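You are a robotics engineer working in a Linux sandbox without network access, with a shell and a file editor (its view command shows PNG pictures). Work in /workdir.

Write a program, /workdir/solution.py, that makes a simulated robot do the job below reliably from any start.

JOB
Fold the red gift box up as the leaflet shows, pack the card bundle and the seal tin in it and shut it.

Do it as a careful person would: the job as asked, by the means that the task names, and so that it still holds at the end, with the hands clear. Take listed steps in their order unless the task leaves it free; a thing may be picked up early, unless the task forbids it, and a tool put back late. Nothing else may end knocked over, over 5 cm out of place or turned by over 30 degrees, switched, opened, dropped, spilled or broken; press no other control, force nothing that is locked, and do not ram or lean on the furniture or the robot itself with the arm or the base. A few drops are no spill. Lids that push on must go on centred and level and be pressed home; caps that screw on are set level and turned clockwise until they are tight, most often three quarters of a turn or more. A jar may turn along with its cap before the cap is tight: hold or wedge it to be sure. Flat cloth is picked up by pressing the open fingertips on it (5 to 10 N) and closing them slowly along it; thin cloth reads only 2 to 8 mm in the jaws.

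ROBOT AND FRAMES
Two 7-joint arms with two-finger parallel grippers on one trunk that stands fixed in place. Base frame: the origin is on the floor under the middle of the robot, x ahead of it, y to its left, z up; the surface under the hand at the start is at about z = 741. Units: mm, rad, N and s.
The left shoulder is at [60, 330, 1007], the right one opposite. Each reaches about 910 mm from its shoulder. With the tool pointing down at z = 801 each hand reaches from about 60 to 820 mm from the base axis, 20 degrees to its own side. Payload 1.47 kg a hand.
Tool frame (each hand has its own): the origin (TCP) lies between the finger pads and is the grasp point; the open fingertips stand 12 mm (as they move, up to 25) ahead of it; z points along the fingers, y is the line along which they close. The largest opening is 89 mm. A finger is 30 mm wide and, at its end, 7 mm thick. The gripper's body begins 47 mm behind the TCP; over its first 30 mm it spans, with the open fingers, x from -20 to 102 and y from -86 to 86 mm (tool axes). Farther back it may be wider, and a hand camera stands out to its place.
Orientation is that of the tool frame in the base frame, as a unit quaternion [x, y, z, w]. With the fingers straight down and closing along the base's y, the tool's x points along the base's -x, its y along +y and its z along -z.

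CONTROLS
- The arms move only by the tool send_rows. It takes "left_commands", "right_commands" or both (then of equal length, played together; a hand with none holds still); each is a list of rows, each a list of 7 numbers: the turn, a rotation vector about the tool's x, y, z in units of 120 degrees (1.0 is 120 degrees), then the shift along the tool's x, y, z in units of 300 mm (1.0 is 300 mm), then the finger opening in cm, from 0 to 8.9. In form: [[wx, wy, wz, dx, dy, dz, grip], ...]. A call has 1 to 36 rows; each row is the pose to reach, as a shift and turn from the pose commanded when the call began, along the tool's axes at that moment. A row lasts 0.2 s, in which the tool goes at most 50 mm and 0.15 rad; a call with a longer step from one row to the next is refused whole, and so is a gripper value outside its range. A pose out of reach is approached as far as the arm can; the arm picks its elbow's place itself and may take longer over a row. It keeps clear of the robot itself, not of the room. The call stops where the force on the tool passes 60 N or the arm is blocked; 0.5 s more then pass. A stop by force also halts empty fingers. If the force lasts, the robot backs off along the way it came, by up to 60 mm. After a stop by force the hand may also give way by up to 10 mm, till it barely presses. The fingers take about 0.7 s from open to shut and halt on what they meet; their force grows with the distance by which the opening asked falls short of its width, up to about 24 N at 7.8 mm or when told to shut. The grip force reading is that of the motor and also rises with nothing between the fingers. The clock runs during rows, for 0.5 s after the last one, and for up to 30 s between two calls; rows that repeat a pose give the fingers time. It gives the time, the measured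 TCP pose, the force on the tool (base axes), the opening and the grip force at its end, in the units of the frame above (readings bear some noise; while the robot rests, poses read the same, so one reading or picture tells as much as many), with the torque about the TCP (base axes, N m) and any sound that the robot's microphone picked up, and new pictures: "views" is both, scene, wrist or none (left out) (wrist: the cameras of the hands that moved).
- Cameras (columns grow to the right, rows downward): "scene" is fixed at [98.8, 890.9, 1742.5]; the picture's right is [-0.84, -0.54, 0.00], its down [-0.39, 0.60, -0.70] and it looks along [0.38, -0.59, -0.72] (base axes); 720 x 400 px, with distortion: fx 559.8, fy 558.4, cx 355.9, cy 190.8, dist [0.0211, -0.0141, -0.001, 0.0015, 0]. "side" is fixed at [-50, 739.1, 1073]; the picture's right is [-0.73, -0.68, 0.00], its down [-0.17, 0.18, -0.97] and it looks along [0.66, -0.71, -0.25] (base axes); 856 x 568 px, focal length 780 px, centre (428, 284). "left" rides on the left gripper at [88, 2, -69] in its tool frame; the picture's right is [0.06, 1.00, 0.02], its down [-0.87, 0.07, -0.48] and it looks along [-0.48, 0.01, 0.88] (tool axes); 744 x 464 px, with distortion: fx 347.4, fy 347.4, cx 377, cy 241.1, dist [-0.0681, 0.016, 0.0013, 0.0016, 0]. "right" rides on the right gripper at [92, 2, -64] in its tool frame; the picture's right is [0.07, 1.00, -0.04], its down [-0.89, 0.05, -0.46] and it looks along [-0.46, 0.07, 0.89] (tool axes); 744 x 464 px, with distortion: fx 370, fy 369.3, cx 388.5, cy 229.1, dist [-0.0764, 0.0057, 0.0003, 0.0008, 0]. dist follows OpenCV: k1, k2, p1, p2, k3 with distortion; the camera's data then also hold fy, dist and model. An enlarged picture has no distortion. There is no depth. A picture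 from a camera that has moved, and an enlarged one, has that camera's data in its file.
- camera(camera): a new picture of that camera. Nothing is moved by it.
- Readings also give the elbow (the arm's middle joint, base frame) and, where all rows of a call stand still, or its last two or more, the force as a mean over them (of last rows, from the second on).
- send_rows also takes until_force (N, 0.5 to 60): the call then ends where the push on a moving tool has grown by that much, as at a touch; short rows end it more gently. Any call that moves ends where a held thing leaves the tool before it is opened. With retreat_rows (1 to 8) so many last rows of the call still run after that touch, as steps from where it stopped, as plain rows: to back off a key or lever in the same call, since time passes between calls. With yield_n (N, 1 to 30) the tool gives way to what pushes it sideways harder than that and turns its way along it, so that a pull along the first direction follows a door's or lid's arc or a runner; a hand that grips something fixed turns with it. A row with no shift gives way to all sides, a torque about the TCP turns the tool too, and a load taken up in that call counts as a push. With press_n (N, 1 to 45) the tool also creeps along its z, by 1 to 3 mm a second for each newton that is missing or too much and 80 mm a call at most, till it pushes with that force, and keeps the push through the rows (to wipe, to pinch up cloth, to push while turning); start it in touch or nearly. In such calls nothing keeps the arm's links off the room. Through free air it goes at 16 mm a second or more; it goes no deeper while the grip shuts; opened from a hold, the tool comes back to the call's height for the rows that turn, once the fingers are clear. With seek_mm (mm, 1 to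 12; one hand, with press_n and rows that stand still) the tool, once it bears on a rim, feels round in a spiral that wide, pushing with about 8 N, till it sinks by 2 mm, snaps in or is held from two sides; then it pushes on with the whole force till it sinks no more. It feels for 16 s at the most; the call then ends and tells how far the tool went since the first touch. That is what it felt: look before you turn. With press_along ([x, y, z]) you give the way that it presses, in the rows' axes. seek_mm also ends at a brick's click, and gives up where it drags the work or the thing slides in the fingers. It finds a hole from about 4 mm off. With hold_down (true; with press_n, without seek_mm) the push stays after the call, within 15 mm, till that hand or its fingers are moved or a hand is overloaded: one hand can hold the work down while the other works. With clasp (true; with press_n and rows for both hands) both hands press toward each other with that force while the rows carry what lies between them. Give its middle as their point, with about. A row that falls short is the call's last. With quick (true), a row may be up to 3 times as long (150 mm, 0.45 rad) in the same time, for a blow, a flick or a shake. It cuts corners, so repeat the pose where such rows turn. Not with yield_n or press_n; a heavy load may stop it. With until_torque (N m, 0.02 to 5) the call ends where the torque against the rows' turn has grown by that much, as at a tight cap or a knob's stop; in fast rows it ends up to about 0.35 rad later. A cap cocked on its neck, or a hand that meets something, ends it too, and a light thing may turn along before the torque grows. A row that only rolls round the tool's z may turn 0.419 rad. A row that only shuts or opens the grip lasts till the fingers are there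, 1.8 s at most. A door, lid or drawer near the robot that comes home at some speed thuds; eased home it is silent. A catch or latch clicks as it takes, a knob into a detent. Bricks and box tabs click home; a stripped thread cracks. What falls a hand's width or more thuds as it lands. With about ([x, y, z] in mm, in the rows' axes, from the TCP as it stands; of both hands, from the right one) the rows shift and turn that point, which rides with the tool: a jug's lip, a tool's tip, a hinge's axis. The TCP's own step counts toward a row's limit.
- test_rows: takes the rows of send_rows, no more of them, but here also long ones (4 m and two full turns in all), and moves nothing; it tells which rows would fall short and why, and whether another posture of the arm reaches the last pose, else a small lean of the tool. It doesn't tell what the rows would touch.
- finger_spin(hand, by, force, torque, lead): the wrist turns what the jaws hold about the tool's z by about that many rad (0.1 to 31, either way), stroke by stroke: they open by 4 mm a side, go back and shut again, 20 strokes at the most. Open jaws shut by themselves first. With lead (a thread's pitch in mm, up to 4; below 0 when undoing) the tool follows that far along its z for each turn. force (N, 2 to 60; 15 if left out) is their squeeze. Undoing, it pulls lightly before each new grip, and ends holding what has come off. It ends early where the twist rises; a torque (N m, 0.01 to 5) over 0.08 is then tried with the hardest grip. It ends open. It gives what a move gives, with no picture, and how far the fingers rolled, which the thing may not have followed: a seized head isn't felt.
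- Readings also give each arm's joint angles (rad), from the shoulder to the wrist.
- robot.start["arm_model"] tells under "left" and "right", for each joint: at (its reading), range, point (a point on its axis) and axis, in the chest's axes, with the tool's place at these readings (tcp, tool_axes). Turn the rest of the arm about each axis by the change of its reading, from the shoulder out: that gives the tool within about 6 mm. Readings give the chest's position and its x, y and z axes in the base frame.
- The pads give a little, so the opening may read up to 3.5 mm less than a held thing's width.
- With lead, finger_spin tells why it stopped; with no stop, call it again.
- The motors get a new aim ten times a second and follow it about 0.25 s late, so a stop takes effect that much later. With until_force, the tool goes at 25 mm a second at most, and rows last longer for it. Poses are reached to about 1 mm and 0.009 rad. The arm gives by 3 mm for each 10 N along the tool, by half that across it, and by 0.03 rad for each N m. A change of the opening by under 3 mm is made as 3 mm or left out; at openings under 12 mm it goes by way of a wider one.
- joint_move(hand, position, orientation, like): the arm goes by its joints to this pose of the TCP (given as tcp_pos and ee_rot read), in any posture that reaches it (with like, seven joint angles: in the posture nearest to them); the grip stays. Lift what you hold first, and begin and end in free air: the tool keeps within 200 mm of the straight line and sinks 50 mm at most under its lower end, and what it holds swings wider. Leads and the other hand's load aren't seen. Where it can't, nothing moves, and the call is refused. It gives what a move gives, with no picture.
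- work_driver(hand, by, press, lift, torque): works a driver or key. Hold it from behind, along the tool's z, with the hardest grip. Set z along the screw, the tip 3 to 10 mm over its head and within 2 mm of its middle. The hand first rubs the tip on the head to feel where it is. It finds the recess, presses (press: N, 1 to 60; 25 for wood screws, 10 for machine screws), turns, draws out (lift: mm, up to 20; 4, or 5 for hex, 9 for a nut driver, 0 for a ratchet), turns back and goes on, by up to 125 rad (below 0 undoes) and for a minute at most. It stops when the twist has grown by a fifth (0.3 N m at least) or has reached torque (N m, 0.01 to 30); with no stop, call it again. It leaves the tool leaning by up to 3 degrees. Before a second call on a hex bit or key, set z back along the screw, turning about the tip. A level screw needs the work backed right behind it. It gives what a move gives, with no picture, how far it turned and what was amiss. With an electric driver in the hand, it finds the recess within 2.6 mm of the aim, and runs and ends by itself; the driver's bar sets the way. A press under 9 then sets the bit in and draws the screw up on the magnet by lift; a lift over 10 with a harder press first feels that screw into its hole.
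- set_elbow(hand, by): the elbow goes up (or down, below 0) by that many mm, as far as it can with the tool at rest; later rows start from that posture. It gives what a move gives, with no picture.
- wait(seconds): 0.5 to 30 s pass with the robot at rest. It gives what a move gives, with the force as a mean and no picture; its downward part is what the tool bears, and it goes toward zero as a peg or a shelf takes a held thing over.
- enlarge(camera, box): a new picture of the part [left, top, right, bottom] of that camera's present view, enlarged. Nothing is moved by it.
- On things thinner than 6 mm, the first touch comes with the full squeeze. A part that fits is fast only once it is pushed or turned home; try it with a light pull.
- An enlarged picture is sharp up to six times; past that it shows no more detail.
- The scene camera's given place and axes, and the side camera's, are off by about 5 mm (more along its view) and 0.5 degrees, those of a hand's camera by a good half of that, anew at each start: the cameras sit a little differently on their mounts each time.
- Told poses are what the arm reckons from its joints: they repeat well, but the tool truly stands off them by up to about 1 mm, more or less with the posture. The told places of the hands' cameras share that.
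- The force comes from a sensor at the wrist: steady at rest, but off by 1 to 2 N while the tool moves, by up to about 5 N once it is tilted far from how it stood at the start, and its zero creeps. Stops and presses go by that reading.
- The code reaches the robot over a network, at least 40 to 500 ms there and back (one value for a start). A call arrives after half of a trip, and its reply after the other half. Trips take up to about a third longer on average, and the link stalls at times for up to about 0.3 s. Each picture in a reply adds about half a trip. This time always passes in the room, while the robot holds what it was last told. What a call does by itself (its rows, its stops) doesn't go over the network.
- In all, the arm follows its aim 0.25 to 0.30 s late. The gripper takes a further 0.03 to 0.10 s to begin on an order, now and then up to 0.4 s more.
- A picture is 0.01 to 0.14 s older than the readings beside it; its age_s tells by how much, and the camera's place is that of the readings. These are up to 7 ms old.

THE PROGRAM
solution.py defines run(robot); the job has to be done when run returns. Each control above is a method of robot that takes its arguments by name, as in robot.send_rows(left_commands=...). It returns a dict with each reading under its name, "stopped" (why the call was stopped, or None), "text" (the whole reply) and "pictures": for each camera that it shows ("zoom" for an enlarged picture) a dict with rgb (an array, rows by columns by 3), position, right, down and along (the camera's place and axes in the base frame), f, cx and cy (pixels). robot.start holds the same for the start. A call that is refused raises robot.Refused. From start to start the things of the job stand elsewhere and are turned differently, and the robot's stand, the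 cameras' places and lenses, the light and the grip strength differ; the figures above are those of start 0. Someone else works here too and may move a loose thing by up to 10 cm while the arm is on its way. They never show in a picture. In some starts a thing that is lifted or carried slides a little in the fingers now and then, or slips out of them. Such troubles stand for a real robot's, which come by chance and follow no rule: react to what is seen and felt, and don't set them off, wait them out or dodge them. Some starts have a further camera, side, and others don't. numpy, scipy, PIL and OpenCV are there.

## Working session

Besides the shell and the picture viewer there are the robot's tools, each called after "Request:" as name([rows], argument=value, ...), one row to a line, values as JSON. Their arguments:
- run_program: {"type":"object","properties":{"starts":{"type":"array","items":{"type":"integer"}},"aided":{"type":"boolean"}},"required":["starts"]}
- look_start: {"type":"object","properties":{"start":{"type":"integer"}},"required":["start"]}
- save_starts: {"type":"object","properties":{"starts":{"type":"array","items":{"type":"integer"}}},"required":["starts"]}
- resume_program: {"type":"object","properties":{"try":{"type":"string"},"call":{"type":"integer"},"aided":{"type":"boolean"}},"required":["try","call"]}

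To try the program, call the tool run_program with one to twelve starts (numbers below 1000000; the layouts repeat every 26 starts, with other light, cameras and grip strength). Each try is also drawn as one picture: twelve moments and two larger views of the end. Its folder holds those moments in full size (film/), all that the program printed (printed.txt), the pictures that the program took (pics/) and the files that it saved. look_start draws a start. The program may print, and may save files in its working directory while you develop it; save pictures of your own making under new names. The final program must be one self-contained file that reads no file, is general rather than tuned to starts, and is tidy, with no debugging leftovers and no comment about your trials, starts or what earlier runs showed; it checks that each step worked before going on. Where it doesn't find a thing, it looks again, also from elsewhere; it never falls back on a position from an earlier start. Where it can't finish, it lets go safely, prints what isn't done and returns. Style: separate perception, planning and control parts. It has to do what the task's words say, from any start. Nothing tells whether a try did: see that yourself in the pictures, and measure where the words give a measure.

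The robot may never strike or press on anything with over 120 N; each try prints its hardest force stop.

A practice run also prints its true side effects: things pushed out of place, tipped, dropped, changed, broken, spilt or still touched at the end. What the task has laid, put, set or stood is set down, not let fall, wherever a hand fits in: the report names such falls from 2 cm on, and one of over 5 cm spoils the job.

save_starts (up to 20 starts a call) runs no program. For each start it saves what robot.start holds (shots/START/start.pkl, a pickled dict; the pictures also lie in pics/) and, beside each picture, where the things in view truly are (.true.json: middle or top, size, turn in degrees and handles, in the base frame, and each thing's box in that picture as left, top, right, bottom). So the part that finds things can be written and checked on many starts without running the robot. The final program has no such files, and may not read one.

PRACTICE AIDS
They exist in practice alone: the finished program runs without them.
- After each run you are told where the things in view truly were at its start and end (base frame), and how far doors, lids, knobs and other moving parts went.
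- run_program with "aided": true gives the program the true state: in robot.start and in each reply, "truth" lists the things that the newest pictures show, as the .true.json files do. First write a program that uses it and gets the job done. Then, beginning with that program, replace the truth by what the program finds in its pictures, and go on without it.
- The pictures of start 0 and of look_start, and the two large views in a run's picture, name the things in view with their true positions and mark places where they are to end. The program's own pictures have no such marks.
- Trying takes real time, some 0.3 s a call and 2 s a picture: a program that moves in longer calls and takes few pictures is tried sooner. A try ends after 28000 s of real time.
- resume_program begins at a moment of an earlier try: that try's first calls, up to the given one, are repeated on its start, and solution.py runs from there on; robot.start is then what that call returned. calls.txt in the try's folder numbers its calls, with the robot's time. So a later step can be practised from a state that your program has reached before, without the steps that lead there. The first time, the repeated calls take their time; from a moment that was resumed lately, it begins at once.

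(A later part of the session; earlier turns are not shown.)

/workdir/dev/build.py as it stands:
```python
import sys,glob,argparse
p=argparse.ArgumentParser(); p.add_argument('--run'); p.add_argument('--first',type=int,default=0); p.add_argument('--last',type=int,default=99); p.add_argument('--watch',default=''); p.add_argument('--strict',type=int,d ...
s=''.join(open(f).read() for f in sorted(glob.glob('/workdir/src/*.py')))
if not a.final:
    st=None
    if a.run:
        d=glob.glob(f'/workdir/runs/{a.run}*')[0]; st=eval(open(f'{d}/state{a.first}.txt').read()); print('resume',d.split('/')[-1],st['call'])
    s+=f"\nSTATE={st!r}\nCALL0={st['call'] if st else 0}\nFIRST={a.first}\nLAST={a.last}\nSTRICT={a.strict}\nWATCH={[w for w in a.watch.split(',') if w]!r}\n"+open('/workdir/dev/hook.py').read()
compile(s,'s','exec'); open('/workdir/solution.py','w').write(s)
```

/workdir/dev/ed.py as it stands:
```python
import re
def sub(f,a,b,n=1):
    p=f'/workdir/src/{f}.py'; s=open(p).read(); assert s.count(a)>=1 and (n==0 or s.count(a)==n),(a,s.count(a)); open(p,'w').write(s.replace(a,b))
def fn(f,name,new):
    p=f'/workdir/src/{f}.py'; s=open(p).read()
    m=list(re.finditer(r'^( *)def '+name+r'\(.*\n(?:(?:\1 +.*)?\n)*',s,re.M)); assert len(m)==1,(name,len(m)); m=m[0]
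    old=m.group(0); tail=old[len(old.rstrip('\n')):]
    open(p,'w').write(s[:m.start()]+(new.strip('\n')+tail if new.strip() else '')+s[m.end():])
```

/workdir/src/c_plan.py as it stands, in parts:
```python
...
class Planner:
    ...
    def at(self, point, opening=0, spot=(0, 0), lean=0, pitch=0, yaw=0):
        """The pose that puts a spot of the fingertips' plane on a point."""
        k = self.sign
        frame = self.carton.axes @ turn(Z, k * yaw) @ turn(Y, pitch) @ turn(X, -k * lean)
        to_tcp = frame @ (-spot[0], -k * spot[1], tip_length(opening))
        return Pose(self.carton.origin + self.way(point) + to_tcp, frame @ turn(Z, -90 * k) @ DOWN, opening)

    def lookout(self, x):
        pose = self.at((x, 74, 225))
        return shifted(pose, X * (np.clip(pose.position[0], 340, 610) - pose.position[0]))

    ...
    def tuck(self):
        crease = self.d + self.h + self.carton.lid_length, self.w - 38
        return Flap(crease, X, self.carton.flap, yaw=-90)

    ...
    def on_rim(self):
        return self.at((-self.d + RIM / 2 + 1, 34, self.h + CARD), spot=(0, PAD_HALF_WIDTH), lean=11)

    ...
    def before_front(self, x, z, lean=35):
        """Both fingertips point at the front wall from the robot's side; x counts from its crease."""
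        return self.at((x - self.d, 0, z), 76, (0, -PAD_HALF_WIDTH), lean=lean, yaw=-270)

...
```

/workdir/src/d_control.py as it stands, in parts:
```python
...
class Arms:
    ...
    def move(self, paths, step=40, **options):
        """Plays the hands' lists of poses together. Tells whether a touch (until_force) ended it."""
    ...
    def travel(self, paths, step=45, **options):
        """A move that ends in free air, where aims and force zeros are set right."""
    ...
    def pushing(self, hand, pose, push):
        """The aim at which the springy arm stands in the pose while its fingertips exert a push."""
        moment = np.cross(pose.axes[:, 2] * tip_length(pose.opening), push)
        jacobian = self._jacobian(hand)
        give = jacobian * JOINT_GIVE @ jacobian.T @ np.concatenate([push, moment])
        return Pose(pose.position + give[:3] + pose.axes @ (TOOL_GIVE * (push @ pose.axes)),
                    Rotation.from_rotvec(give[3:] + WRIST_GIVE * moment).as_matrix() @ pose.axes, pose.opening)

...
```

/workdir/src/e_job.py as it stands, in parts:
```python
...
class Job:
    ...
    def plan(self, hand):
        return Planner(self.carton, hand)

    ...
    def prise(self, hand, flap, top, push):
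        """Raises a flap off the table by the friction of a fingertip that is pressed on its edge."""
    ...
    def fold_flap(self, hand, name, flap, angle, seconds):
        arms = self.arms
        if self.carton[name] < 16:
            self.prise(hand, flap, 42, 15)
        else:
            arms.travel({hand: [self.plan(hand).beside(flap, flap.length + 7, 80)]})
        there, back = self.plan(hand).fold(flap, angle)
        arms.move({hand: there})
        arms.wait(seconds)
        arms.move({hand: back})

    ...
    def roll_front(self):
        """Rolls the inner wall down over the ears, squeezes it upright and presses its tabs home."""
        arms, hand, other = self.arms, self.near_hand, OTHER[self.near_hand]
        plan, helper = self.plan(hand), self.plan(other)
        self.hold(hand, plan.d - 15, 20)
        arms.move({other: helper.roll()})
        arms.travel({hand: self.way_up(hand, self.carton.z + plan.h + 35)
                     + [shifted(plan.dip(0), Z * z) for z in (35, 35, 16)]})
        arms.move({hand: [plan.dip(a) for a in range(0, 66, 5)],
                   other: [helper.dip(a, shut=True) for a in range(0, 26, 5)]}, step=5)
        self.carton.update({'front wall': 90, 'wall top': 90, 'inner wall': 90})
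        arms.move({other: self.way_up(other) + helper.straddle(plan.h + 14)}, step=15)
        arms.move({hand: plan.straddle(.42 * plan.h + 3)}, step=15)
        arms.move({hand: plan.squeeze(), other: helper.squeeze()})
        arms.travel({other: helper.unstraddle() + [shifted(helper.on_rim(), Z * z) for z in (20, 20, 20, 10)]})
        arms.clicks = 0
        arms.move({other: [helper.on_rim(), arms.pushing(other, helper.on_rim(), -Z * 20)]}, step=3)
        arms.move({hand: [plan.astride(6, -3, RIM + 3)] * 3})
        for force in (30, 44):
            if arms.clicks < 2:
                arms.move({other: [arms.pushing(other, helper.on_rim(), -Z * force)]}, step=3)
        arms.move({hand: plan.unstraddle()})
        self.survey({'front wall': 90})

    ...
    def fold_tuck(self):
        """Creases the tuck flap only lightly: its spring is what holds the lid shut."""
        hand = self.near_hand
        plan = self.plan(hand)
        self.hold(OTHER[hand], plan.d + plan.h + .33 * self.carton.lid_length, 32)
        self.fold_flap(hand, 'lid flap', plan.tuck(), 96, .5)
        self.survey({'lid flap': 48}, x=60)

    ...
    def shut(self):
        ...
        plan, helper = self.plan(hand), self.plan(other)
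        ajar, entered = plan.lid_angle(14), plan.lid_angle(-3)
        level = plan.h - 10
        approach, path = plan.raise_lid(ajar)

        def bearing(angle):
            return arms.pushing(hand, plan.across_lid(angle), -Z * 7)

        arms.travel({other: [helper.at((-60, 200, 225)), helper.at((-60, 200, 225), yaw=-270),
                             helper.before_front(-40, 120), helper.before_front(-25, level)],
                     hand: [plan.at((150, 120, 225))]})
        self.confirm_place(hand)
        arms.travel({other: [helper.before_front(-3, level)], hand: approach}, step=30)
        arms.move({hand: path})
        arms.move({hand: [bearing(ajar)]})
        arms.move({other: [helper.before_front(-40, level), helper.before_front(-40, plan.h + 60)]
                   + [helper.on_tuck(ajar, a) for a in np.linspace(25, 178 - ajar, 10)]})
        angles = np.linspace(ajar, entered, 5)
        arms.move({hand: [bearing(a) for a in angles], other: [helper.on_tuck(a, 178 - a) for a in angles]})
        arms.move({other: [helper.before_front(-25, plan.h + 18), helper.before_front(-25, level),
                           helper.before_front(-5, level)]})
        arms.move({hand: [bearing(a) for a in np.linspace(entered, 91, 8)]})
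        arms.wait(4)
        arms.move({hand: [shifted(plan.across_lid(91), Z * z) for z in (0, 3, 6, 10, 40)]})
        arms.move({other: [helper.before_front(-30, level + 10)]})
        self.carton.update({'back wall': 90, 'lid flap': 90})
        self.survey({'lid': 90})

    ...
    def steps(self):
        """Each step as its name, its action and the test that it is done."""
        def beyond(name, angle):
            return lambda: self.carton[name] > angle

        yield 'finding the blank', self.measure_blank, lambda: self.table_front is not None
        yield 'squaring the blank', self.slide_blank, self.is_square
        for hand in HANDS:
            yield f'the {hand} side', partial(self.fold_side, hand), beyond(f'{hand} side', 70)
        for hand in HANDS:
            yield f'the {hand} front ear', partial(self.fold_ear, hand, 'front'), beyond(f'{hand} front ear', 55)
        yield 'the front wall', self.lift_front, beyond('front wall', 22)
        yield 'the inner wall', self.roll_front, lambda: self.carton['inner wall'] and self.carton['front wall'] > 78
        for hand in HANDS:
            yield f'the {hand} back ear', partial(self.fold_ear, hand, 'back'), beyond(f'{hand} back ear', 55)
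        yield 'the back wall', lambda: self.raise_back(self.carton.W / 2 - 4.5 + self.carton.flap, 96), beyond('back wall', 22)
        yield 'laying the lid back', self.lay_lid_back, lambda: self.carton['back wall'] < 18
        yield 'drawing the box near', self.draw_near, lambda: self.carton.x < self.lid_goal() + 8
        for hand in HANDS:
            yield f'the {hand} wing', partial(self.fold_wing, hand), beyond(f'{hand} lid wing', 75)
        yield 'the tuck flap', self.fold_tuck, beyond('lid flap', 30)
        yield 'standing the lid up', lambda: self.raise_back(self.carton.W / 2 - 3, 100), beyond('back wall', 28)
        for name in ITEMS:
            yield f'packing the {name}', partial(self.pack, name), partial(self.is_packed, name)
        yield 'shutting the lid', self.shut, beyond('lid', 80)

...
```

View /tmp/m.png

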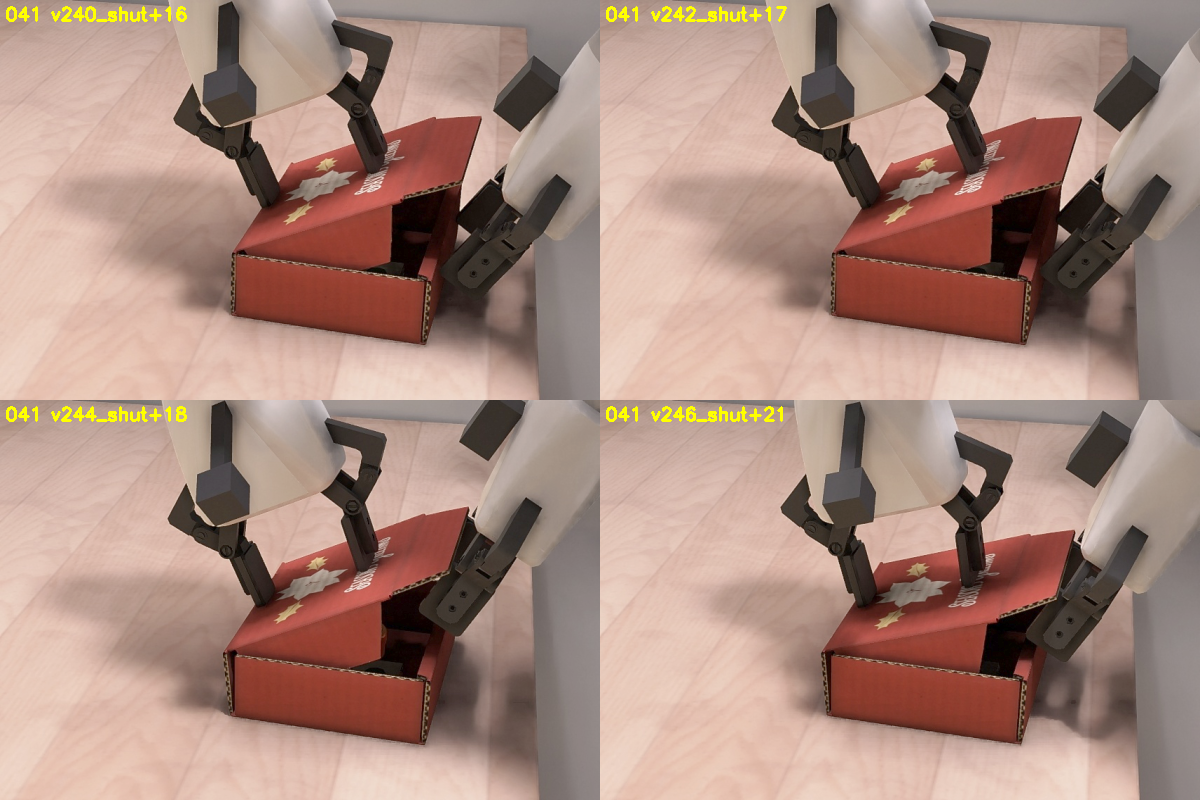

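```bash
cd /workdir && ls dev pics /tmp/*.png /tmp/*.jpg 2>/dev/null | tr '\n' ' '; find . -iname '*leaf*' | head; ls runs/00[0-3]*/ runs/00[0-3]*/pics | tr '\n' ' ' | cut -c1-900
```

```text
/tmp/m.png  dev: build.py comp.py dims.py e1.py e2.py e3.py e4.py e5.py e6.py e7.py e8.py ed.py hook.py l.sh lib0.py lib1.py show.py tg.py tv.py vis.py x1.py  pics: runs/002_start0/: calls.txt film film.png pics printed.txt solution.py  runs/002_start0/pics: 000_left.json 000_left.png 000_right.json 000_right.png 000_scene.json 000_scene.png 000_side.json 000_side.png 001_zoom.json 001_zoom.png 002_zoom.json 002_zoom.png 003_zoom.json 003_zoom.png 004_zoom.json 004_zoom.png 005_zoom.json 005_zoom.png 006_zoom.json 006_zoom.png 007_zoom.json 007_zoom.png 008_zoom.json 008_zoom.png  runs/003_start0/: calls.txt film film.png pics printed.txt solution.py  runs/003_start0/pics: 000_left.json 000_left.png 000_right.json 000_right.png 000_scene.json 000_scene.png 000_side.json 000_side.png 001_left.json 001_left.png 001_right.json 001_right.png 002_left.json 002_left.png 002_right.json 002_right.png 
```

```bash
cd /workdir && cat runs/002_start0/solution.py runs/003_start0/solution.py | grep -n -i -E 'enlarge|zoom|look' | cut -c1-160; grep -l -i -E 'leaf' runs/*/solution.py | head -5; for d in runs/00[4-9]* runs/01* runs/02*; do echo -n "$d:$(ls $d/pics | grep -c zoom.png) "; done
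```

```text
5:        r=robot.enlarge(camera='side',box=box)
6:        print(r['text'], r['pictures']['zoom']['rgb'].shape)
7:    r=robot.enlarge(camera='scene',box=[140,10,330,200])
75:    def zoom(p,w=70):
77:        return robot.enlarge(camera='side',box=[int(u-1.5*w),int(v-w),int(u+1.5*w),int(v+w)])
81:        A.move(left=[(p,rot(Z,yaw)@DOWN,g)]*5); A.show(); zoom(p+[0,0,60],110)
runs/030_start12/solution.py
runs/030_start2/solution.py
runs/030_start55/solution.py
runs/031_start2/solution.py
runs/032_start12/solution.py
runs/004_start0:6 runs/005_start0:12 runs/006_start0:6 runs/007_start0:12 runs/008_start0:12 runs/009_start0:15 runs/010_start0:9 runs/011_start0:15 runs/012_start0:8 runs/013_start0:3 runs/014_start0:4 runs/015_start0:5 runs/016_start0:4 runs/017_start0:8 runs/018_start0:9 runs/019_start0:14 runs/020_start0:12 runs/021_start0:3 runs/022_start0:5 runs/023_start0:16 runs/024_start0:1 runs/025_start0:12 runs/026_start0:14 runs/027_start0:14 runs/028_start0:29 
```

```bash
cd /workdir && sed -n 1,5p runs/002_start0/solution.py | cut -c1-200; python -c "
import cv2
i=cv2.imread('runs/002_start0/pics/001_zoom.png'); print(i.shape); cv2.imwrite('/tmp/m.png',i)"
```

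```text
import numpy as np, cv2
def run(robot):
    print({k:v for k,v in robot.start.items() if k!='pictures'})
    for box in ([60,110,390,360],[70,140,200,225],[190,135,330,215],[90,200,250,290],[230,180,360,260],[110,265,290,350],[240,230,380,320]):
        r=robot.enlarge(camera='side',box=box)
(568, 856, 3)
```

View /tmp/m.png

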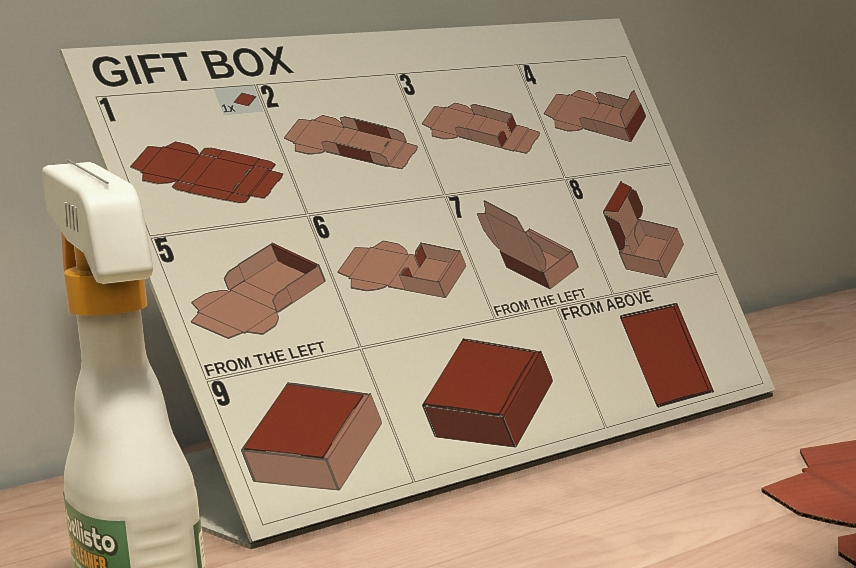

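```bash
cd /workdir && python - <<'EOF'
import sys; sys.path.insert(0,'dev')
from ed import *
sub('e_job','''        for force in (30, 44):
            if arms.clicks < 2:
                arms.move({other: [arms.pushing(other, helper.on_rim(), -Z * force)]}, step=3)
''','''        arms.move({other: [arms.pushing(other, helper.on_rim(), -Z * 40)] * 6}, step=3)
''')
sub('e_job',"self.prise(hand, flap, 42, 15)","self.prise(hand, flap, 60, 15)")
sub('e_job',"plan.tuck(), 96, .5)","plan.tuck(), 108, .5)"); sub('e_job',"{'lid flap': 48}, x=60)","{'lid flap': 52}, x=250)"); sub('e_job',"beyond('lid flap', 30)","beyond('lid flap', 38)")
sub('c_plan',"340, 610","340, 660")
sub('e_job',"if self.carton[name] < 16:","if self.carton[name] < 14:")
sub('e_job','''        arms.travel({other: [helper.at((-60, 200, 225)), helper.at((-60, 200, 225), yaw=-270),
                             helper.before_front(-40, 120), helper.before_front(-25, level)],
                     hand: [plan.at((150, 120, 225))]})
''','''        round_about = [helper.at((-60, 200, 225)), helper.at((-60, 200, 225), yaw=-270),
                       helper.before_front(-50, 140), helper.before_front(-35, level)]
        arms.travel({other: round_about, hand: [plan.at((150, 120, 225))]})
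''')
sub('e_job','''        arms.move({other: [helper.before_front(-30, level + 10)]})
''','''        arms.travel({other: round_about[::-1], hand: [plan.at((40, 40, 180)), plan.at((150, 120, 225))]})
''')
EOF
python dev/build.py --watch roll_front+18,shut+1,shut+2
```

```text
(no output)
```

Request:
run_program(starts=[12,3,6], aided=true)

```text
start 12: the program ran to its end; ended at 223 s after 102 calls; force stops 1, the hardest at 66 N; side effects: none; picture: runs/042_start12/film.png
truly, at the start (base frame, mm): red gift box middle [495.0, -60.0, 740.0], turned -73.0 degrees; card bundle middle [505.0, 219.0, 747.0], turned 116.0 degrees; red gift box inside top [496.0, -59.0, 742.0], turned -73.0 degrees; seal tin middle [523.0, -220.0, 747.0], turned -116.0 degrees; red gift box right front ear middle [441.0, -177.0, 740.0], turned to -0.0 degrees (shut 90.0, open 0.0); red gift box right side middle [523.0, -153.0, 740.0], turned to -0.0 degrees (shut 90.0, open 0.0); red gift box left back ear middle [547.0, 57.0, 740.0], turned to 0.0 degrees (shut 90.0, open 0.0); red gift box right back ear middle [603.0, -128.0, 740.0], turned to 0.0 degrees (shut 90.0, open 0.0); red gift box front wall middle [414.0, -84.0, 740.0], turned to -0.0 degrees (shut 90.0, open 0.0); red gift box left side middle [467.0, 33.0, 740.0], turned to -0.0 degrees (shut 90.0, open 0.0); red gift box left lid wing middle [629.0, 71.0, 740.0], turned to 0.0 degrees (shut 90.0, open 0.0); red gift box wall top middle [389.0, -91.0, 740.0], turned to 0.0 degrees (shut 90.0, open 0.0); red gift box inner wall middle [365.0, -99.0, 740.0], turned to 0.0 degrees (shut 90.0, open 0.0); red gift box back wall middle [576.0, -36.0, 740.0], turned to -0.0 degrees (shut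 90.0, open 0.0); red gift box left front ear middle [385.0, 8.0, 740.0], turned to -0.0 degrees (shut 90.0, open 0.0); red gift box right lid wing middle [679.0, -95.0, 740.0], turned to 0.0 degrees (shut 90.0, open 0.0)
truly, at the end (base frame, mm): red gift box middle [480.0, 4.0, 740.0], turned -91.0 degrees; card bundle middle [505.0, 219.0, 747.0], turned 116.0 degrees; red gift box inside top [482.0, 4.0, 742.0], turned -91.0 degrees; seal tin middle [523.0, -220.0, 747.0], turned -116.0 degrees; red gift box left front ear middle [422.0, 53.0, 763.0], turned to 89.5 degrees (shut 90.0, open 0.0); red gift box wall top middle [421.0, 5.0, 785.0], turned to 92.1 degrees (shut 90.0, open 0.0); red gift box front wall middle [418.0, 5.0, 763.0], turned to 89.3 degrees (shut 90.0, open 0.0); red gift box inner wall middle [425.0, 5.0, 763.0], turned to 86.9 degrees (shut 90.0, open 0.0); red gift box right front ear middle [420.0, -43.0, 763.0], turned to 89.5 degrees (shut 90.0, open 0.0); red gift box left side middle [482.0, 79.0, 763.0], turned to 89.4 degrees (shut 90.0, open 0.0); red gift box right side middle [478.0, -71.0, 763.0], turned to 89.4 degrees (shut 90.0, open 0.0); red gift box left back ear middle [565.0, 81.0, 762.0], turned to -9.4 degrees (shut 90.0, open 0.0); red gift box back wall middle [564.0, 2.0, 740.0], turned to -0.3 degrees (shut 90.0, open 0.0); red gift box right back ear middle [562.0, -77.0, 762.0], turned to -9.4 degrees (shut 90.0, open 0.0); red gift box lid middle [644.0, 0.0, 740.0], turned to 0.2 degrees (shut 90.0, open 0.0); red gift box left lid wing middle [648.0, 86.0, 740.0], turned to 0.1 degrees (shut 90.0, open 0.0)
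truly, parts that move: red gift box right front ear turns from 90 (shut) to 0 (open) degrees: -0 at the start, -22.4 to 152.3 on the way, 89.5 at the end; red gift box right side turns from 90 (shut) to 0 (open) degrees: -0 at the start, -0 to 144 on the way, 89.4 at the end; red gift box left back ear turns from 90 (shut) to 0 (open) degrees: 0 at the start, -22.6 to 0 on the way, -9.4 at the end; red gift box right back ear turns from 90 (shut) to 0 (open) degrees: 0 at the start, -22.4 to 0 on the way, -9.4 at the end; red gift box front wall turns from 90 (shut) to 0 (open) degrees: -0 at the start, -0 to 92.2 on the way, 89.3 at the end; red gift box left side turns from 90 (shut) to 0 (open) degrees: -0 at the start, -0 to 144.1 on the way, 89.4 at the end; red gift box left lid wing turns from 90 (shut) to 0 (open) degrees: 0 at the start, 0 to 0.1 on the way, 0.1 at the end; red gift box wall top turns from 90 (shut) to 0 (open) degrees: 0 at the start, 0 to 92.1 on the way, 92.1 at the end
END False the inner wall

start 3: the program ran to its end; ended at 527 s after 233 calls; force stops 0; side effects: gift box hangs over the edge; picture: runs/042_start3/film.png
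truly, at the start (base frame, mm): red gift box middle [579.0, 41.0, 735.0], turned -118.0 degrees; card bundle middle [646.0, 281.0, 741.0], turned 129.0 degrees; red gift box inside top [581.0, 40.0, 736.0], turned -118.0 degrees; seal tin middle [594.0, -235.0, 742.0], turned -80.0 degrees; red gift box inner wall middle [450.0, 111.0, 735.0], turned to -0.0 degrees (shut 90.0, open 0.0); red gift box wall top middle [474.0, 97.0, 735.0], turned to -0.0 degrees (shut 90.0, open 0.0); red gift box front wall middle [499.0, 84.0, 735.0], turned to -0.0 degrees (shut 90.0, open 0.0); red gift box left front ear middle [549.0, 175.0, 735.0], turned to -0.0 degrees (shut 90.0, open 0.0); red gift box right front ear middle [450.0, -8.0, 735.0], turned to -0.0 degrees (shut 90.0, open 0.0); red gift box left side middle [628.0, 132.0, 735.0], turned to -0.0 degrees (shut 90.0, open 0.0); red gift box right side middle [530.0, -51.0, 735.0], turned to -0.0 degrees (shut 90.0, open 0.0); red gift box right back ear middle [609.0, -94.0, 735.0], turned to 0.0 degrees (shut 90.0, open 0.0); red gift box back wall middle [659.0, -2.0, 735.0], turned to -0.0 degrees (shut 90.0, open 0.0); red gift box left back ear middle [708.0, 89.0, 735.0], turned to 0.0 degrees (shut 90.0, open 0.0); red gift box right lid wing middle [692.0, -126.0, 735.0], turned to 0.0 degrees (shut 90.0, open 0.0)
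truly, at the end (base frame, mm): red gift box middle [443.0, -8.0, 735.0], turned -91.0 degrees; card bundle middle [447.0, 25.0, 744.0], turned 180.0 degrees; red gift box inside top [444.0, -8.0, 736.0], turned -91.0 degrees; seal tin middle [446.0, -43.0, 745.0], turned -156.0 degrees; red gift box left lid wing middle [578.0, 63.0, 826.0], turned to 89.7 degrees (shut 90.0, open 0.0); red gift box lid flap middle [626.0, -12.0, 874.0], turned to 53.8 degrees (shut 90.0, open 0.0); red gift box lid middle [588.0, -11.0, 811.0], turned to 5.2 degrees (shut 90.0, open 0.0); red gift box left back ear middle [505.0, 42.0, 760.0], turned to 91.0 degrees (shut 90.0, open 0.0); red gift box right lid wing middle [575.0, -85.0, 826.0], turned to 90.0 degrees (shut 90.0, open 0.0); red gift box right side middle [441.0, -87.0, 760.0], turned to 89.4 degrees (shut 90.0, open 0.0); red gift box back wall middle [527.0, -10.0, 751.0], turned to 40.7 degrees (shut 90.0, open 0.0); red gift box left side middle [445.0, 71.0, 760.0], turned to 89.5 degrees (shut 90.0, open 0.0); red gift box wall top middle [380.0, -6.0, 785.0], turned to 87.0 degrees (shut 90.0, open 0.0); red gift box right back ear middle [502.0, -60.0, 760.0], turned to 91.4 degrees (shut 90.0, open 0.0); red gift box inner wall middle [384.0, -6.0, 760.0], turned to 92.2 degrees (shut 90.0, open 0.0); red gift box front wall middle [377.0, -6.0, 760.0], turned to 89.4 degrees (shut 90.0, open 0.0)
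truly, parts that move: red gift box inner wall turns from 90 (shut) to 0 (open) degrees: -0 at the start, -0 to 108.9 on the way, 92.2 at the end; red gift box wall top turns from 90 (shut) to 0 (open) degrees: -0 at the start, -0 to 91.2 on the way, 87 at the end; red gift box front wall turns from 90 (shut) to 0 (open) degrees: -0 at the start, -0 to 90.5 on the way, 89.4 at the end; red gift box left front ear turns from 90 (shut) to 0 (open) degrees: -0 at the start, -23.5 to 153.3 on the way, 89.6 at the end; red gift box right front ear turns from 90 (shut) to 0 (open) degrees: -0 at the start, -22 to 153.4 on the way, 89.6 at the end; red gift box left side turns from 90 (shut) to 0 (open) degrees: -0 at the start, -0 to 144.5 on the way, 89.5 at the end; red gift box right side turns from 90 (shut) to 0 (open) degrees: -0 at the start, -0 to 143.9 on the way, 89.4 at the end; red gift box right back ear turns from 90 (shut) to 0 (open) degrees: 0 at the start, -21.9 to 160.2 on the way, 91.4 at the end
END False shutting the lid

start 6: the program ran to its end; ended at 210 s after 102 calls; force stops 0; side effects: none; picture: runs/042_start6/film.png
truly, at the start (base frame, mm): red gift box middle [453.0, 1.0, 749.0], turned -100.0 degrees; card bundle middle [483.0, 199.0, 756.0], turned -112.0 degrees; red gift box inside top [455.0, 1.0, 750.0], turned -100.0 degrees; seal tin middle [469.0, -218.0, 755.0], turned -97.0 degrees; red gift box right side middle [434.0, -104.0, 749.0], turned to 0.0 degrees (shut 90.0, open 0.0); red gift box right back ear middle [520.0, -120.0, 749.0], turned to 0.0 degrees (shut 90.0, open 0.0); red gift box right front ear middle [342.0, -88.0, 749.0], turned to -0.0 degrees (shut 90.0, open 0.0); red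 gift box left front ear middle [381.0, 123.0, 749.0], turned to -0.0 degrees (shut 90.0, open 0.0); red gift box left side middle [472.0, 107.0, 749.0], turned to 0.0 degrees (shut 90.0, open 0.0); red gift box right lid wing middle [607.0, -125.0, 749.0], turned to 0.0 degrees (shut 90.0, open 0.0); red gift box back wall middle [540.0, -14.0, 749.0], turned to -0.0 degrees (shut 90.0, open 0.0); red gift box front wall middle [366.0, 17.0, 749.0], turned to -0.0 degrees (shut 90.0, open 0.0); red gift box wall top middle [341.0, 22.0, 749.0], turned to -0.0 degrees (shut 90.0, open 0.0); red gift box left back ear middle [558.0, 91.0, 749.0], turned to 0.0 degrees (shut 90.0, open 0.0); red gift box inner wall middle [317.0, 26.0, 749.0], turned to 0.0 degrees (shut 90.0, open 0.0); red gift box lid middle [622.0, -29.0, 749.0], turned to -0.0 degrees (shut 90.0, open 0.0)
truly, at the end (base frame, mm): red gift box middle [434.0, -18.0, 749.0], turned -92.0 degrees; card bundle middle [483.0, 199.0, 756.0], turned -112.0 degrees; red gift box inside top [435.0, -19.0, 750.0], turned -92.0 degrees; seal tin middle [469.0, -218.0, 755.0], turned -97.0 degrees; red gift box left back ear middle [524.0, 70.0, 771.0], turned to -11.0 degrees (shut 90.0, open 0.0); red gift box right back ear middle [517.0, -115.0, 770.0], turned to -11.9 degrees (shut 90.0, open 0.0); red gift box right lid wing middle [604.0, -122.0, 749.0], turned to 0.0 degrees (shut 90.0, open 0.0); red gift box left lid wing middle [611.0, 71.0, 749.0], turned to 0.0 degrees (shut 90.0, open 0.0); red gift box lid middle [605.0, -25.0, 749.0], turned to 0.1 degrees (shut 90.0, open 0.0); red gift box back wall middle [522.0, -22.0, 749.0], turned to -0.2 degrees (shut 90.0, open 0.0); red gift box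 lid flap middle [683.0, -28.0, 749.0], turned to 0.0 degrees (shut 90.0, open 0.0); red gift box left side middle [437.0, 68.0, 771.0], turned to 86.1 degrees (shut 90.0, open 0.0); red gift box right side middle [430.0, -106.0, 771.0], turned to 83.1 degrees (shut 90.0, open 0.0); red gift box left front ear middle [371.0, 40.0, 773.0], turned to 87.1 degrees (shut 90.0, open 0.0); red gift box right front ear middle [367.0, -74.0, 774.0], turned to 86.7 degrees (shut 90.0, open 0.0); leaflet middle [912.0, -52.0, 880.0], turned -94.0 degrees
truly, parts that move: red gift box right side turns from 90 (shut) to 0 (open) degrees: 0 at the start, 0 to 145.5 on the way, 83.1 at the end; red gift box right back ear turns from 90 (shut) to 0 (open) degrees: 0 at the start, -26.7 to 0 on the way, -11.9 at the end; red gift box right front ear turns from 90 (shut) to 0 (open) degrees: -0 at the start, -26.7 to 153.8 on the way, 86.7 at the end; red gift box left front ear turns from 90 (shut) to 0 (open) degrees: -0 at the start, -25.3 to 155.9 on the way, 87.1 at the end; red gift box left side turns from 90 (shut) to 0 (open) degrees: 0 at the start, 0 to 145 on the way, 86.1 at the end; red gift box right lid wing turns from 90 (shut) to 0 (open) degrees: 0 at the start, 0 to 0 on the way, 0 at the end; red gift box back wall turns from 90 (shut) to 0 (open) degrees: -0 at the start, -0.5 to -0 on the way, -0.2 at the end; red gift box front wall turns from 90 (shut) to 0 (open) degrees: -0 at the start, -0 to 66.8 on the way, 21.4 at the end
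END False the inner wall
```

```bash
cd /workdir && wc -l src/* dev/* && cat src/a_common.py src/d_control.py
```

```text
   158 src/a_common.py
   300 src/b_vision.py
   256 src/c_plan.py
   154 src/d_control.py
   441 src/e_job.py
     9 dev/build.py
    36 dev/comp.py
    17 dev/dims.py
    15 dev/e1.py
    36 dev/e2.py
    23 dev/e3.py
    25 dev/e4.py
     9 dev/e5.py
    34 dev/e6.py
    24 dev/e7.py
    56 dev/e8.py
     8 dev/ed.py
   105 dev/hook.py
     3 dev/l.sh
    78 dev/lib0.py
   196 dev/lib1.py
    13 dev/show.py
    16 dev/tg.py
    24 dev/tv.py
    21 dev/vis.py
    13 dev/x1.py
  2070 total
"""Folds a roll-end gift box from its flat blank, packs a card bundle and a tin, and shuts it.

Parts: geometry, the carton's model, perception, planning, control, and the job's steps.
Lengths are in mm, forces in N and angles in degrees. The carton's frame has its origin on the
table under the middle of the bottom panel, x toward the lid, y to the left and z up.
"""
from collections import namedtuple
from functools import partial
from itertools import product

import cv2
import numpy as np
from scipy.optimize import least_squares
from scipy.spatial.transform import Rotation

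# ---------------------------------------------------------------------------- geometry

X, Y, Z = np.eye(3)
HANDS = ('left', 'right')
SIGN = {'left': 1, 'right': -1}
OTHER = {'left': 'right', 'right': 'left'}
DOWN = np.diag([-1.0, 1.0, -1.0])
PAD_HALF_WIDTH = 15.3
PAD_THICKNESS = 5.8
ROUGH_TABLE_HEIGHT = 741.0


class Failure(Exception):
    """A step did not have its effect."""


def turn(axis, degrees):
    return cv2.Rodrigues(np.asarray(axis, float) * np.radians(degrees))[0]


def cos_sin(degrees):
    return np.cos(np.radians(degrees)), np.sin(np.radians(degrees))


def wrap(degrees, period=360):
    return (degrees + period / 2) % period - period / 2


def tip_length(opening):
    """How far the fingertips stand ahead of the TCP; the jaws swing on 55 mm links."""
    return np.sqrt(55 ** 2 - (opening / 2 - 9.04) ** 2) - 29.74


def hand_blocks(opening):
    """Blocks that hold the hand, as (low, high) corners in the tool frame; its camera is last."""
    half, blocks = opening / 2, []
    for k in (1, -1):
        blocks += [((-18, k * (half - 3), 2), (18, k * (half + 15), -50)),
                   ((-20, k * (half - 6), -46), (20, k * (half + 48), -80))]
    blocks += [((-42, -55, -70), (42, 55, -330)), ((-60, -26, -80), (108, 26, -148))]
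    return np.sort(blocks, 1) + Z * tip_length(opening)


# ---------------------------------------------------------------------------- the carton

CARD = 3.0
RIM = 6.9


class Carton(dict):
    """Pose, sizes and crease angles (under the panels' names) of the carton."""

    __getattr__ = dict.__getitem__

    @classmethod
    def blank(cls, x, y, z, yaw):
        carton = cls(x=x, y=y, z=z, yaw=yaw, W=165.0, D=130.0, H=47.0)
        carton.update({name: 0.0 for name in carton.pattern()})
        return carton

    def but(self, changes):
        return Carton(self, **changes)

    def moved(self, shift):
        return self.but(dict(zip('xyz', self.origin + shift)))

    @property
    def origin(self):
        return np.array([self.x, self.y, self.z])

    @property
    def axes(self):
        return turn(Z, self.yaw)

    @property
    def lid_length(self):
        return self.D - 3 * CARD

    @property
    def flap(self):
        """Height of the lid's wings and of its tuck flap."""
        return self.H - 8.3

    def to_base(self, points):
        return self.origin + np.asarray(points, float) @ self.axes.T

    def from_base(self, points):
        return (np.asarray(points, float) - self.origin) @ self.axes

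    def pattern(self):
        """For each panel: its parent, a point on its crease, its way out and its flat outline."""
        w, d, h = self.W / 2, self.D / 2, self.H
        rim, hem = -d - h - RIM, -d - 2 * h - RIM + 2.3
        lid, tuck = d + h, d + h + self.lid_length
        post = d - CARD

        def both(*half):
            return [*half, *[(x, -y) for x, y in half[::-1]]]

        panels = {
            'bottom': (None, (0, 0), X, both((-d, w), (d, w))),
            'front wall': ('bottom', (-d, 0), -X, both((-d - h, w + 1.5), (-d, w + 1.5))),
            'wall top': ('front wall', (-d - h, 0), -X, both((rim, w - 2.6), (-d - h, w - 2.6))),
            'inner wall': ('wall top', (rim, 0), -X, both(
                (hem, .35 * w), (hem - CARD, .36 * w), (hem - CARD, .75 * w), (hem, .76 * w),
                (hem, w - 5.4), (rim, w - 2.6))),
            'back wall': ('bottom', (d, 0), X, both((d, w), (lid, w))),
            'lid': ('back wall', (lid, 0), X, both((lid, w - 4.5), (tuck, w - 4.5))),
            'lid flap': ('lid', (tuck, 0), X, both((tuck, w - 9.2), (tuck + self.flap, w - 20.5))),
        }
        for hand, k in SIGN.items():
            side, top, out = f'{hand} side', w + h, w - 4.5
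            outlines = {
                side: ('bottom', (0, w), Y * k, [(-post, w), (-post, top), (post, top), (post, w)]),
                f'{hand} lid wing': ('lid', (0, out), Y * k, [
                    (lid + 5, out), (lid + 11, out + .33 * self.flap),
                    (lid + 21, out + .6 * self.flap), (lid + .27 * self.D, out + .82 * self.flap),
                    (lid + .39 * self.D, out + self.flap), (tuck - 24, out + self.flap),
                    (tuck - 7, out)])}
            for end, e, length in (('front', -1, .364 * self.W), ('back', 1, h + 6.5)):
                outlines[f'{hand} {end} ear'] = (side, (e * post, 0), X * e, [
                    (e * post, w + 3), (e * post, top - 2), (e * (post + .65 * length), top - 2),
                    (e * (post + length), top - 12), (e * (post + length), w + 3)])
            for name, (parent, (x, y), way, outline) in outlines.items():
                panels[name] = (parent, (x, k * y), way, [(x, k * y) for x, y in outline])
        return panels

    def panels(self):
        """For each panel: its corners at mid-thickness and its normal, in the base frame."""
        frames, result = {None: (self.axes, self.origin + Z * CARD / 2)}, {}
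        for name, (parent, crease, way, outline) in self.pattern().items():
            axes, shift = frames[parent]
            folded = axes @ turn((way[1], -way[0], 0), self[name]) if self[name] else axes
            frames[name] = folded, shift + (axes - folded)[:, :2] @ crease
            result[name] = np.array(outline) @ folded[:, :2].T + frames[name][1], folded[:, 2]
        return result

    def edge_points(self):
        """Points along all edges and creases, in the base frame."""
        return np.vstack([np.linspace(corners, np.roll(corners, 1, 0), 16).reshape(-1, 3)
                          for corners, _ in self.panels().values()])


# ---------------------------------------------------------------------------- control

ROWS_PER_CALL = 36
TURN_PER_ROW = 8.0
JOINT_GIVE = 1e-6 * np.array([.82, .82, 1.23, 1.23, 1.23, 1.54, 1.54])
TOOL_GIVE = np.array([.16, .16, .28])
WRIST_GIVE = 16e-6
UNWOUND_POSTURE = [1.2, -.36, -.7, 2.1, -.25, 1.3, -2.55]


def heading_of(hand, axes):
    """The tool's turn about the vertical, on the branch that the wrist can reach."""
    turned = axes @ DOWN
    angle = np.degrees(np.arctan2(turned[1, 0] - turned[0, 1], turned[0, 0] + turned[1, 1]))
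    return SIGN[hand] * ((SIGN[hand] * angle + 40) % 360 - 40)


class Leg:
    """The way of one hand from one pose to the next."""

    def __init__(self, hand, start, end):
        self.start, self.end = start, end
        self.spin = heading_of(hand, end.axes) - heading_of(hand, start.axes)
        rest = (turn(Z, self.spin) @ start.axes).T @ end.axes
        self.tilt = np.degrees(Rotation.from_matrix(rest).as_rotvec())

    def rows_needed(self, step):
        return max(np.linalg.norm(self.end.position - self.start.position) / step,
                   (abs(self.spin) + np.linalg.norm(self.tilt)) / TURN_PER_ROW, 1)

    def pose(self, share):
        return Pose(self.start.position * (1 - share) + self.end.position * share,
                    turn(Z, self.spin * share) @ self.start.axes @ turn(self.tilt, share), self.end.opening)


class Arms:
    """Moves the hands along absolute poses, and keeps the newest readings."""

    def __init__(self, robot):
        self.robot, self.reply = robot, robot.start
        self.aim = {hand: self.measured(hand) for hand in HANDS}
        self.clicks = 0
        self.zero = {hand: np.zeros(3) for hand in HANDS}

    def measured(self, hand):
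        return Pose(np.array(self.reply[f'{hand}_tcp_pos'], float),
                    Rotation.from_quat(self.reply[f'{hand}_ee_rot']).as_matrix(),
                    float(np.clip(self.reply[f'{hand}_width'], 0, 89)))

    def force(self, hand):
        reading = self.reply.get(f'{hand}_mean force', self.reply[f'{hand}_contact_force'])
        return np.array(reading, float) - self.zero[hand]

    def at_rest(self, hand):
        """The aim at which the hand stays where it is and presses on nothing."""
        return self.measured(hand)._replace(opening=self.aim[hand].opening)

    def wait(self, seconds):
        self.reply = self.robot.wait(seconds=seconds)

    def move(self, paths, step=40, **options):
        """Plays the hands' lists of poses together. Tells whether a touch (until_force) ended it."""
        rows = self._rows({hand: [*path, path[-1]] for hand, path in paths.items()}, step)
        for _ in range(30):
            if not any(rows.values()):
                return False
            self._send({hand: poses[:ROWS_PER_CALL] for hand, poses in rows.items()}, options)
            reason = self.reply['stopped']
            if not reason:
                self.aim.update({hand: poses[:ROWS_PER_CALL][-1] for hand, poses in rows.items()})
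                rows = {hand: poses[ROWS_PER_CALL:] for hand, poses in rows.items()}
                continue
            meant, self.aim = self.aim, {hand: self.at_rest(hand) for hand in HANDS}
            if 'as much as was asked' in reason:
                return True
            if 'left the tool' not in reason:
                raise Failure(f'a move was {reason}')
            # Open fingers that come off the card end the call like a lost grip, and unload both hands.
            done = next((int(word) for word in reason.split() if word.isdigit()), 1) - 1
            rows = self._rows({hand: rows[hand][min(done, len(rows[hand]) - 1):] if hand in rows
                               else [meant[hand]] for hand in HANDS}, max(step, 20))
        raise Failure('a move kept being stopped')

    def travel(self, paths, step=45, **options):
        """A move that ends in free air, where aims and force zeros are set right."""
        self.move(paths, step, **options)
        for hand in paths:
            aim, now = self.aim[hand], self.at_rest(hand)
            if np.linalg.norm(now.position - aim.position) > .8:
                aim = aim._replace(position=now.position)
            if np.abs(now.axes - aim.axes).max() > .008:
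                aim = aim._replace(axes=now.axes)
            self.aim[hand] = aim
            self.zero[hand] += self.force(hand)

    def unwind(self, hand, pose):
        """Goes by the joints to a pose at heading 0 if the wrist could not turn on from there."""
        if self.reply[f'{hand}_joint angles'][6] > 0 and abs(heading_of(hand, self.aim[hand].axes)) < 60:
            self.reply = self.robot.joint_move(
                hand=hand, position=pose.position.tolist(), like=UNWOUND_POSTURE,
                orientation=Rotation.from_matrix(pose.axes).as_quat().tolist())
            self.aim[hand] = self.at_rest(hand)

    def _rows(self, paths, step):
        rows = {hand: [self.aim[hand]] for hand in paths}
        for i in range(max(map(len, paths.values()))):
            legs = {hand: Leg(hand, rows[hand][-1], path[min(i, len(path) - 1)]) for hand, path in paths.items()}
            count = int(np.ceil(max(leg.rows_needed(step) for leg in legs.values())))
            for hand, leg in legs.items():
                rows[hand] += [leg.pose((n + 1) / count) for n in range(count)]
        return {hand: poses[1:] for hand, poses in rows.items()}

    def _send(self, rows, options):
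        commands = {}
        for hand, poses in rows.items():
            start = self.aim[hand]
            commands[f'{hand}_commands'] = [np.concatenate([
                Rotation.from_matrix(start.axes.T @ pose.axes).as_rotvec() / np.radians(120),
                (pose.position - start.position) @ start.axes / 300,
                [np.clip(pose.opening, 0, 89) / 10]]).tolist() for pose in poses]
        try:
            self.reply = self.robot.send_rows(**commands, **options)
        except self.robot.Refused as refusal:
            raise Failure(f'a move was refused: {refusal}')
        self.clicks += str(self.reply.get('heard')).count('click')

    def _jacobian(self, hand):
        model = self.robot.start['arm_model'][hand]
        axes, shift, joints = np.eye(3), np.zeros(3), []
        for axis, point, at, now in zip(model['axis'], model['point'], model['at'],
                                        self.reply[f'{hand}_joint angles']):
            joints.append((axes @ axis, axes @ point + shift))
            turned = axes @ turn(axis, np.degrees(now - at))
            axes, shift = turned, shift + (axes - turned) @ point
        tcp = axes @ model['tcp'] + shift
        return np.array([[*np.cross(axis, tcp - point), *axis] for axis, point in joints]).T

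    def pushing(self, hand, pose, push):
        """The aim at which the springy arm stands in the pose while its fingertips exert a push."""
        moment = np.cross(pose.axes[:, 2] * tip_length(pose.opening), push)
        jacobian = self._jacobian(hand)
        give = jacobian * JOINT_GIVE @ jacobian.T @ np.concatenate([push, moment])
        return Pose(pose.position + give[:3] + pose.axes @ (TOOL_GIVE * (push @ pose.axes)),
                    Rotation.from_rotvec(give[3:] + WRIST_GIVE * moment).as_matrix() @ pose.axes, pose.opening)

    def feel(self, hand, pose, span=4):
        """How far above the pose the fingertips come to bear, or None if not within the span."""
        for height in np.arange(span - 8, -span - 5, -4):
            self.move({hand: [shifted(pose, Z * height)]}, step=4)
            if self.force(hand)[2] > 2:
                return self.measured(hand).position[2] - pose.position[2]
        return None
```

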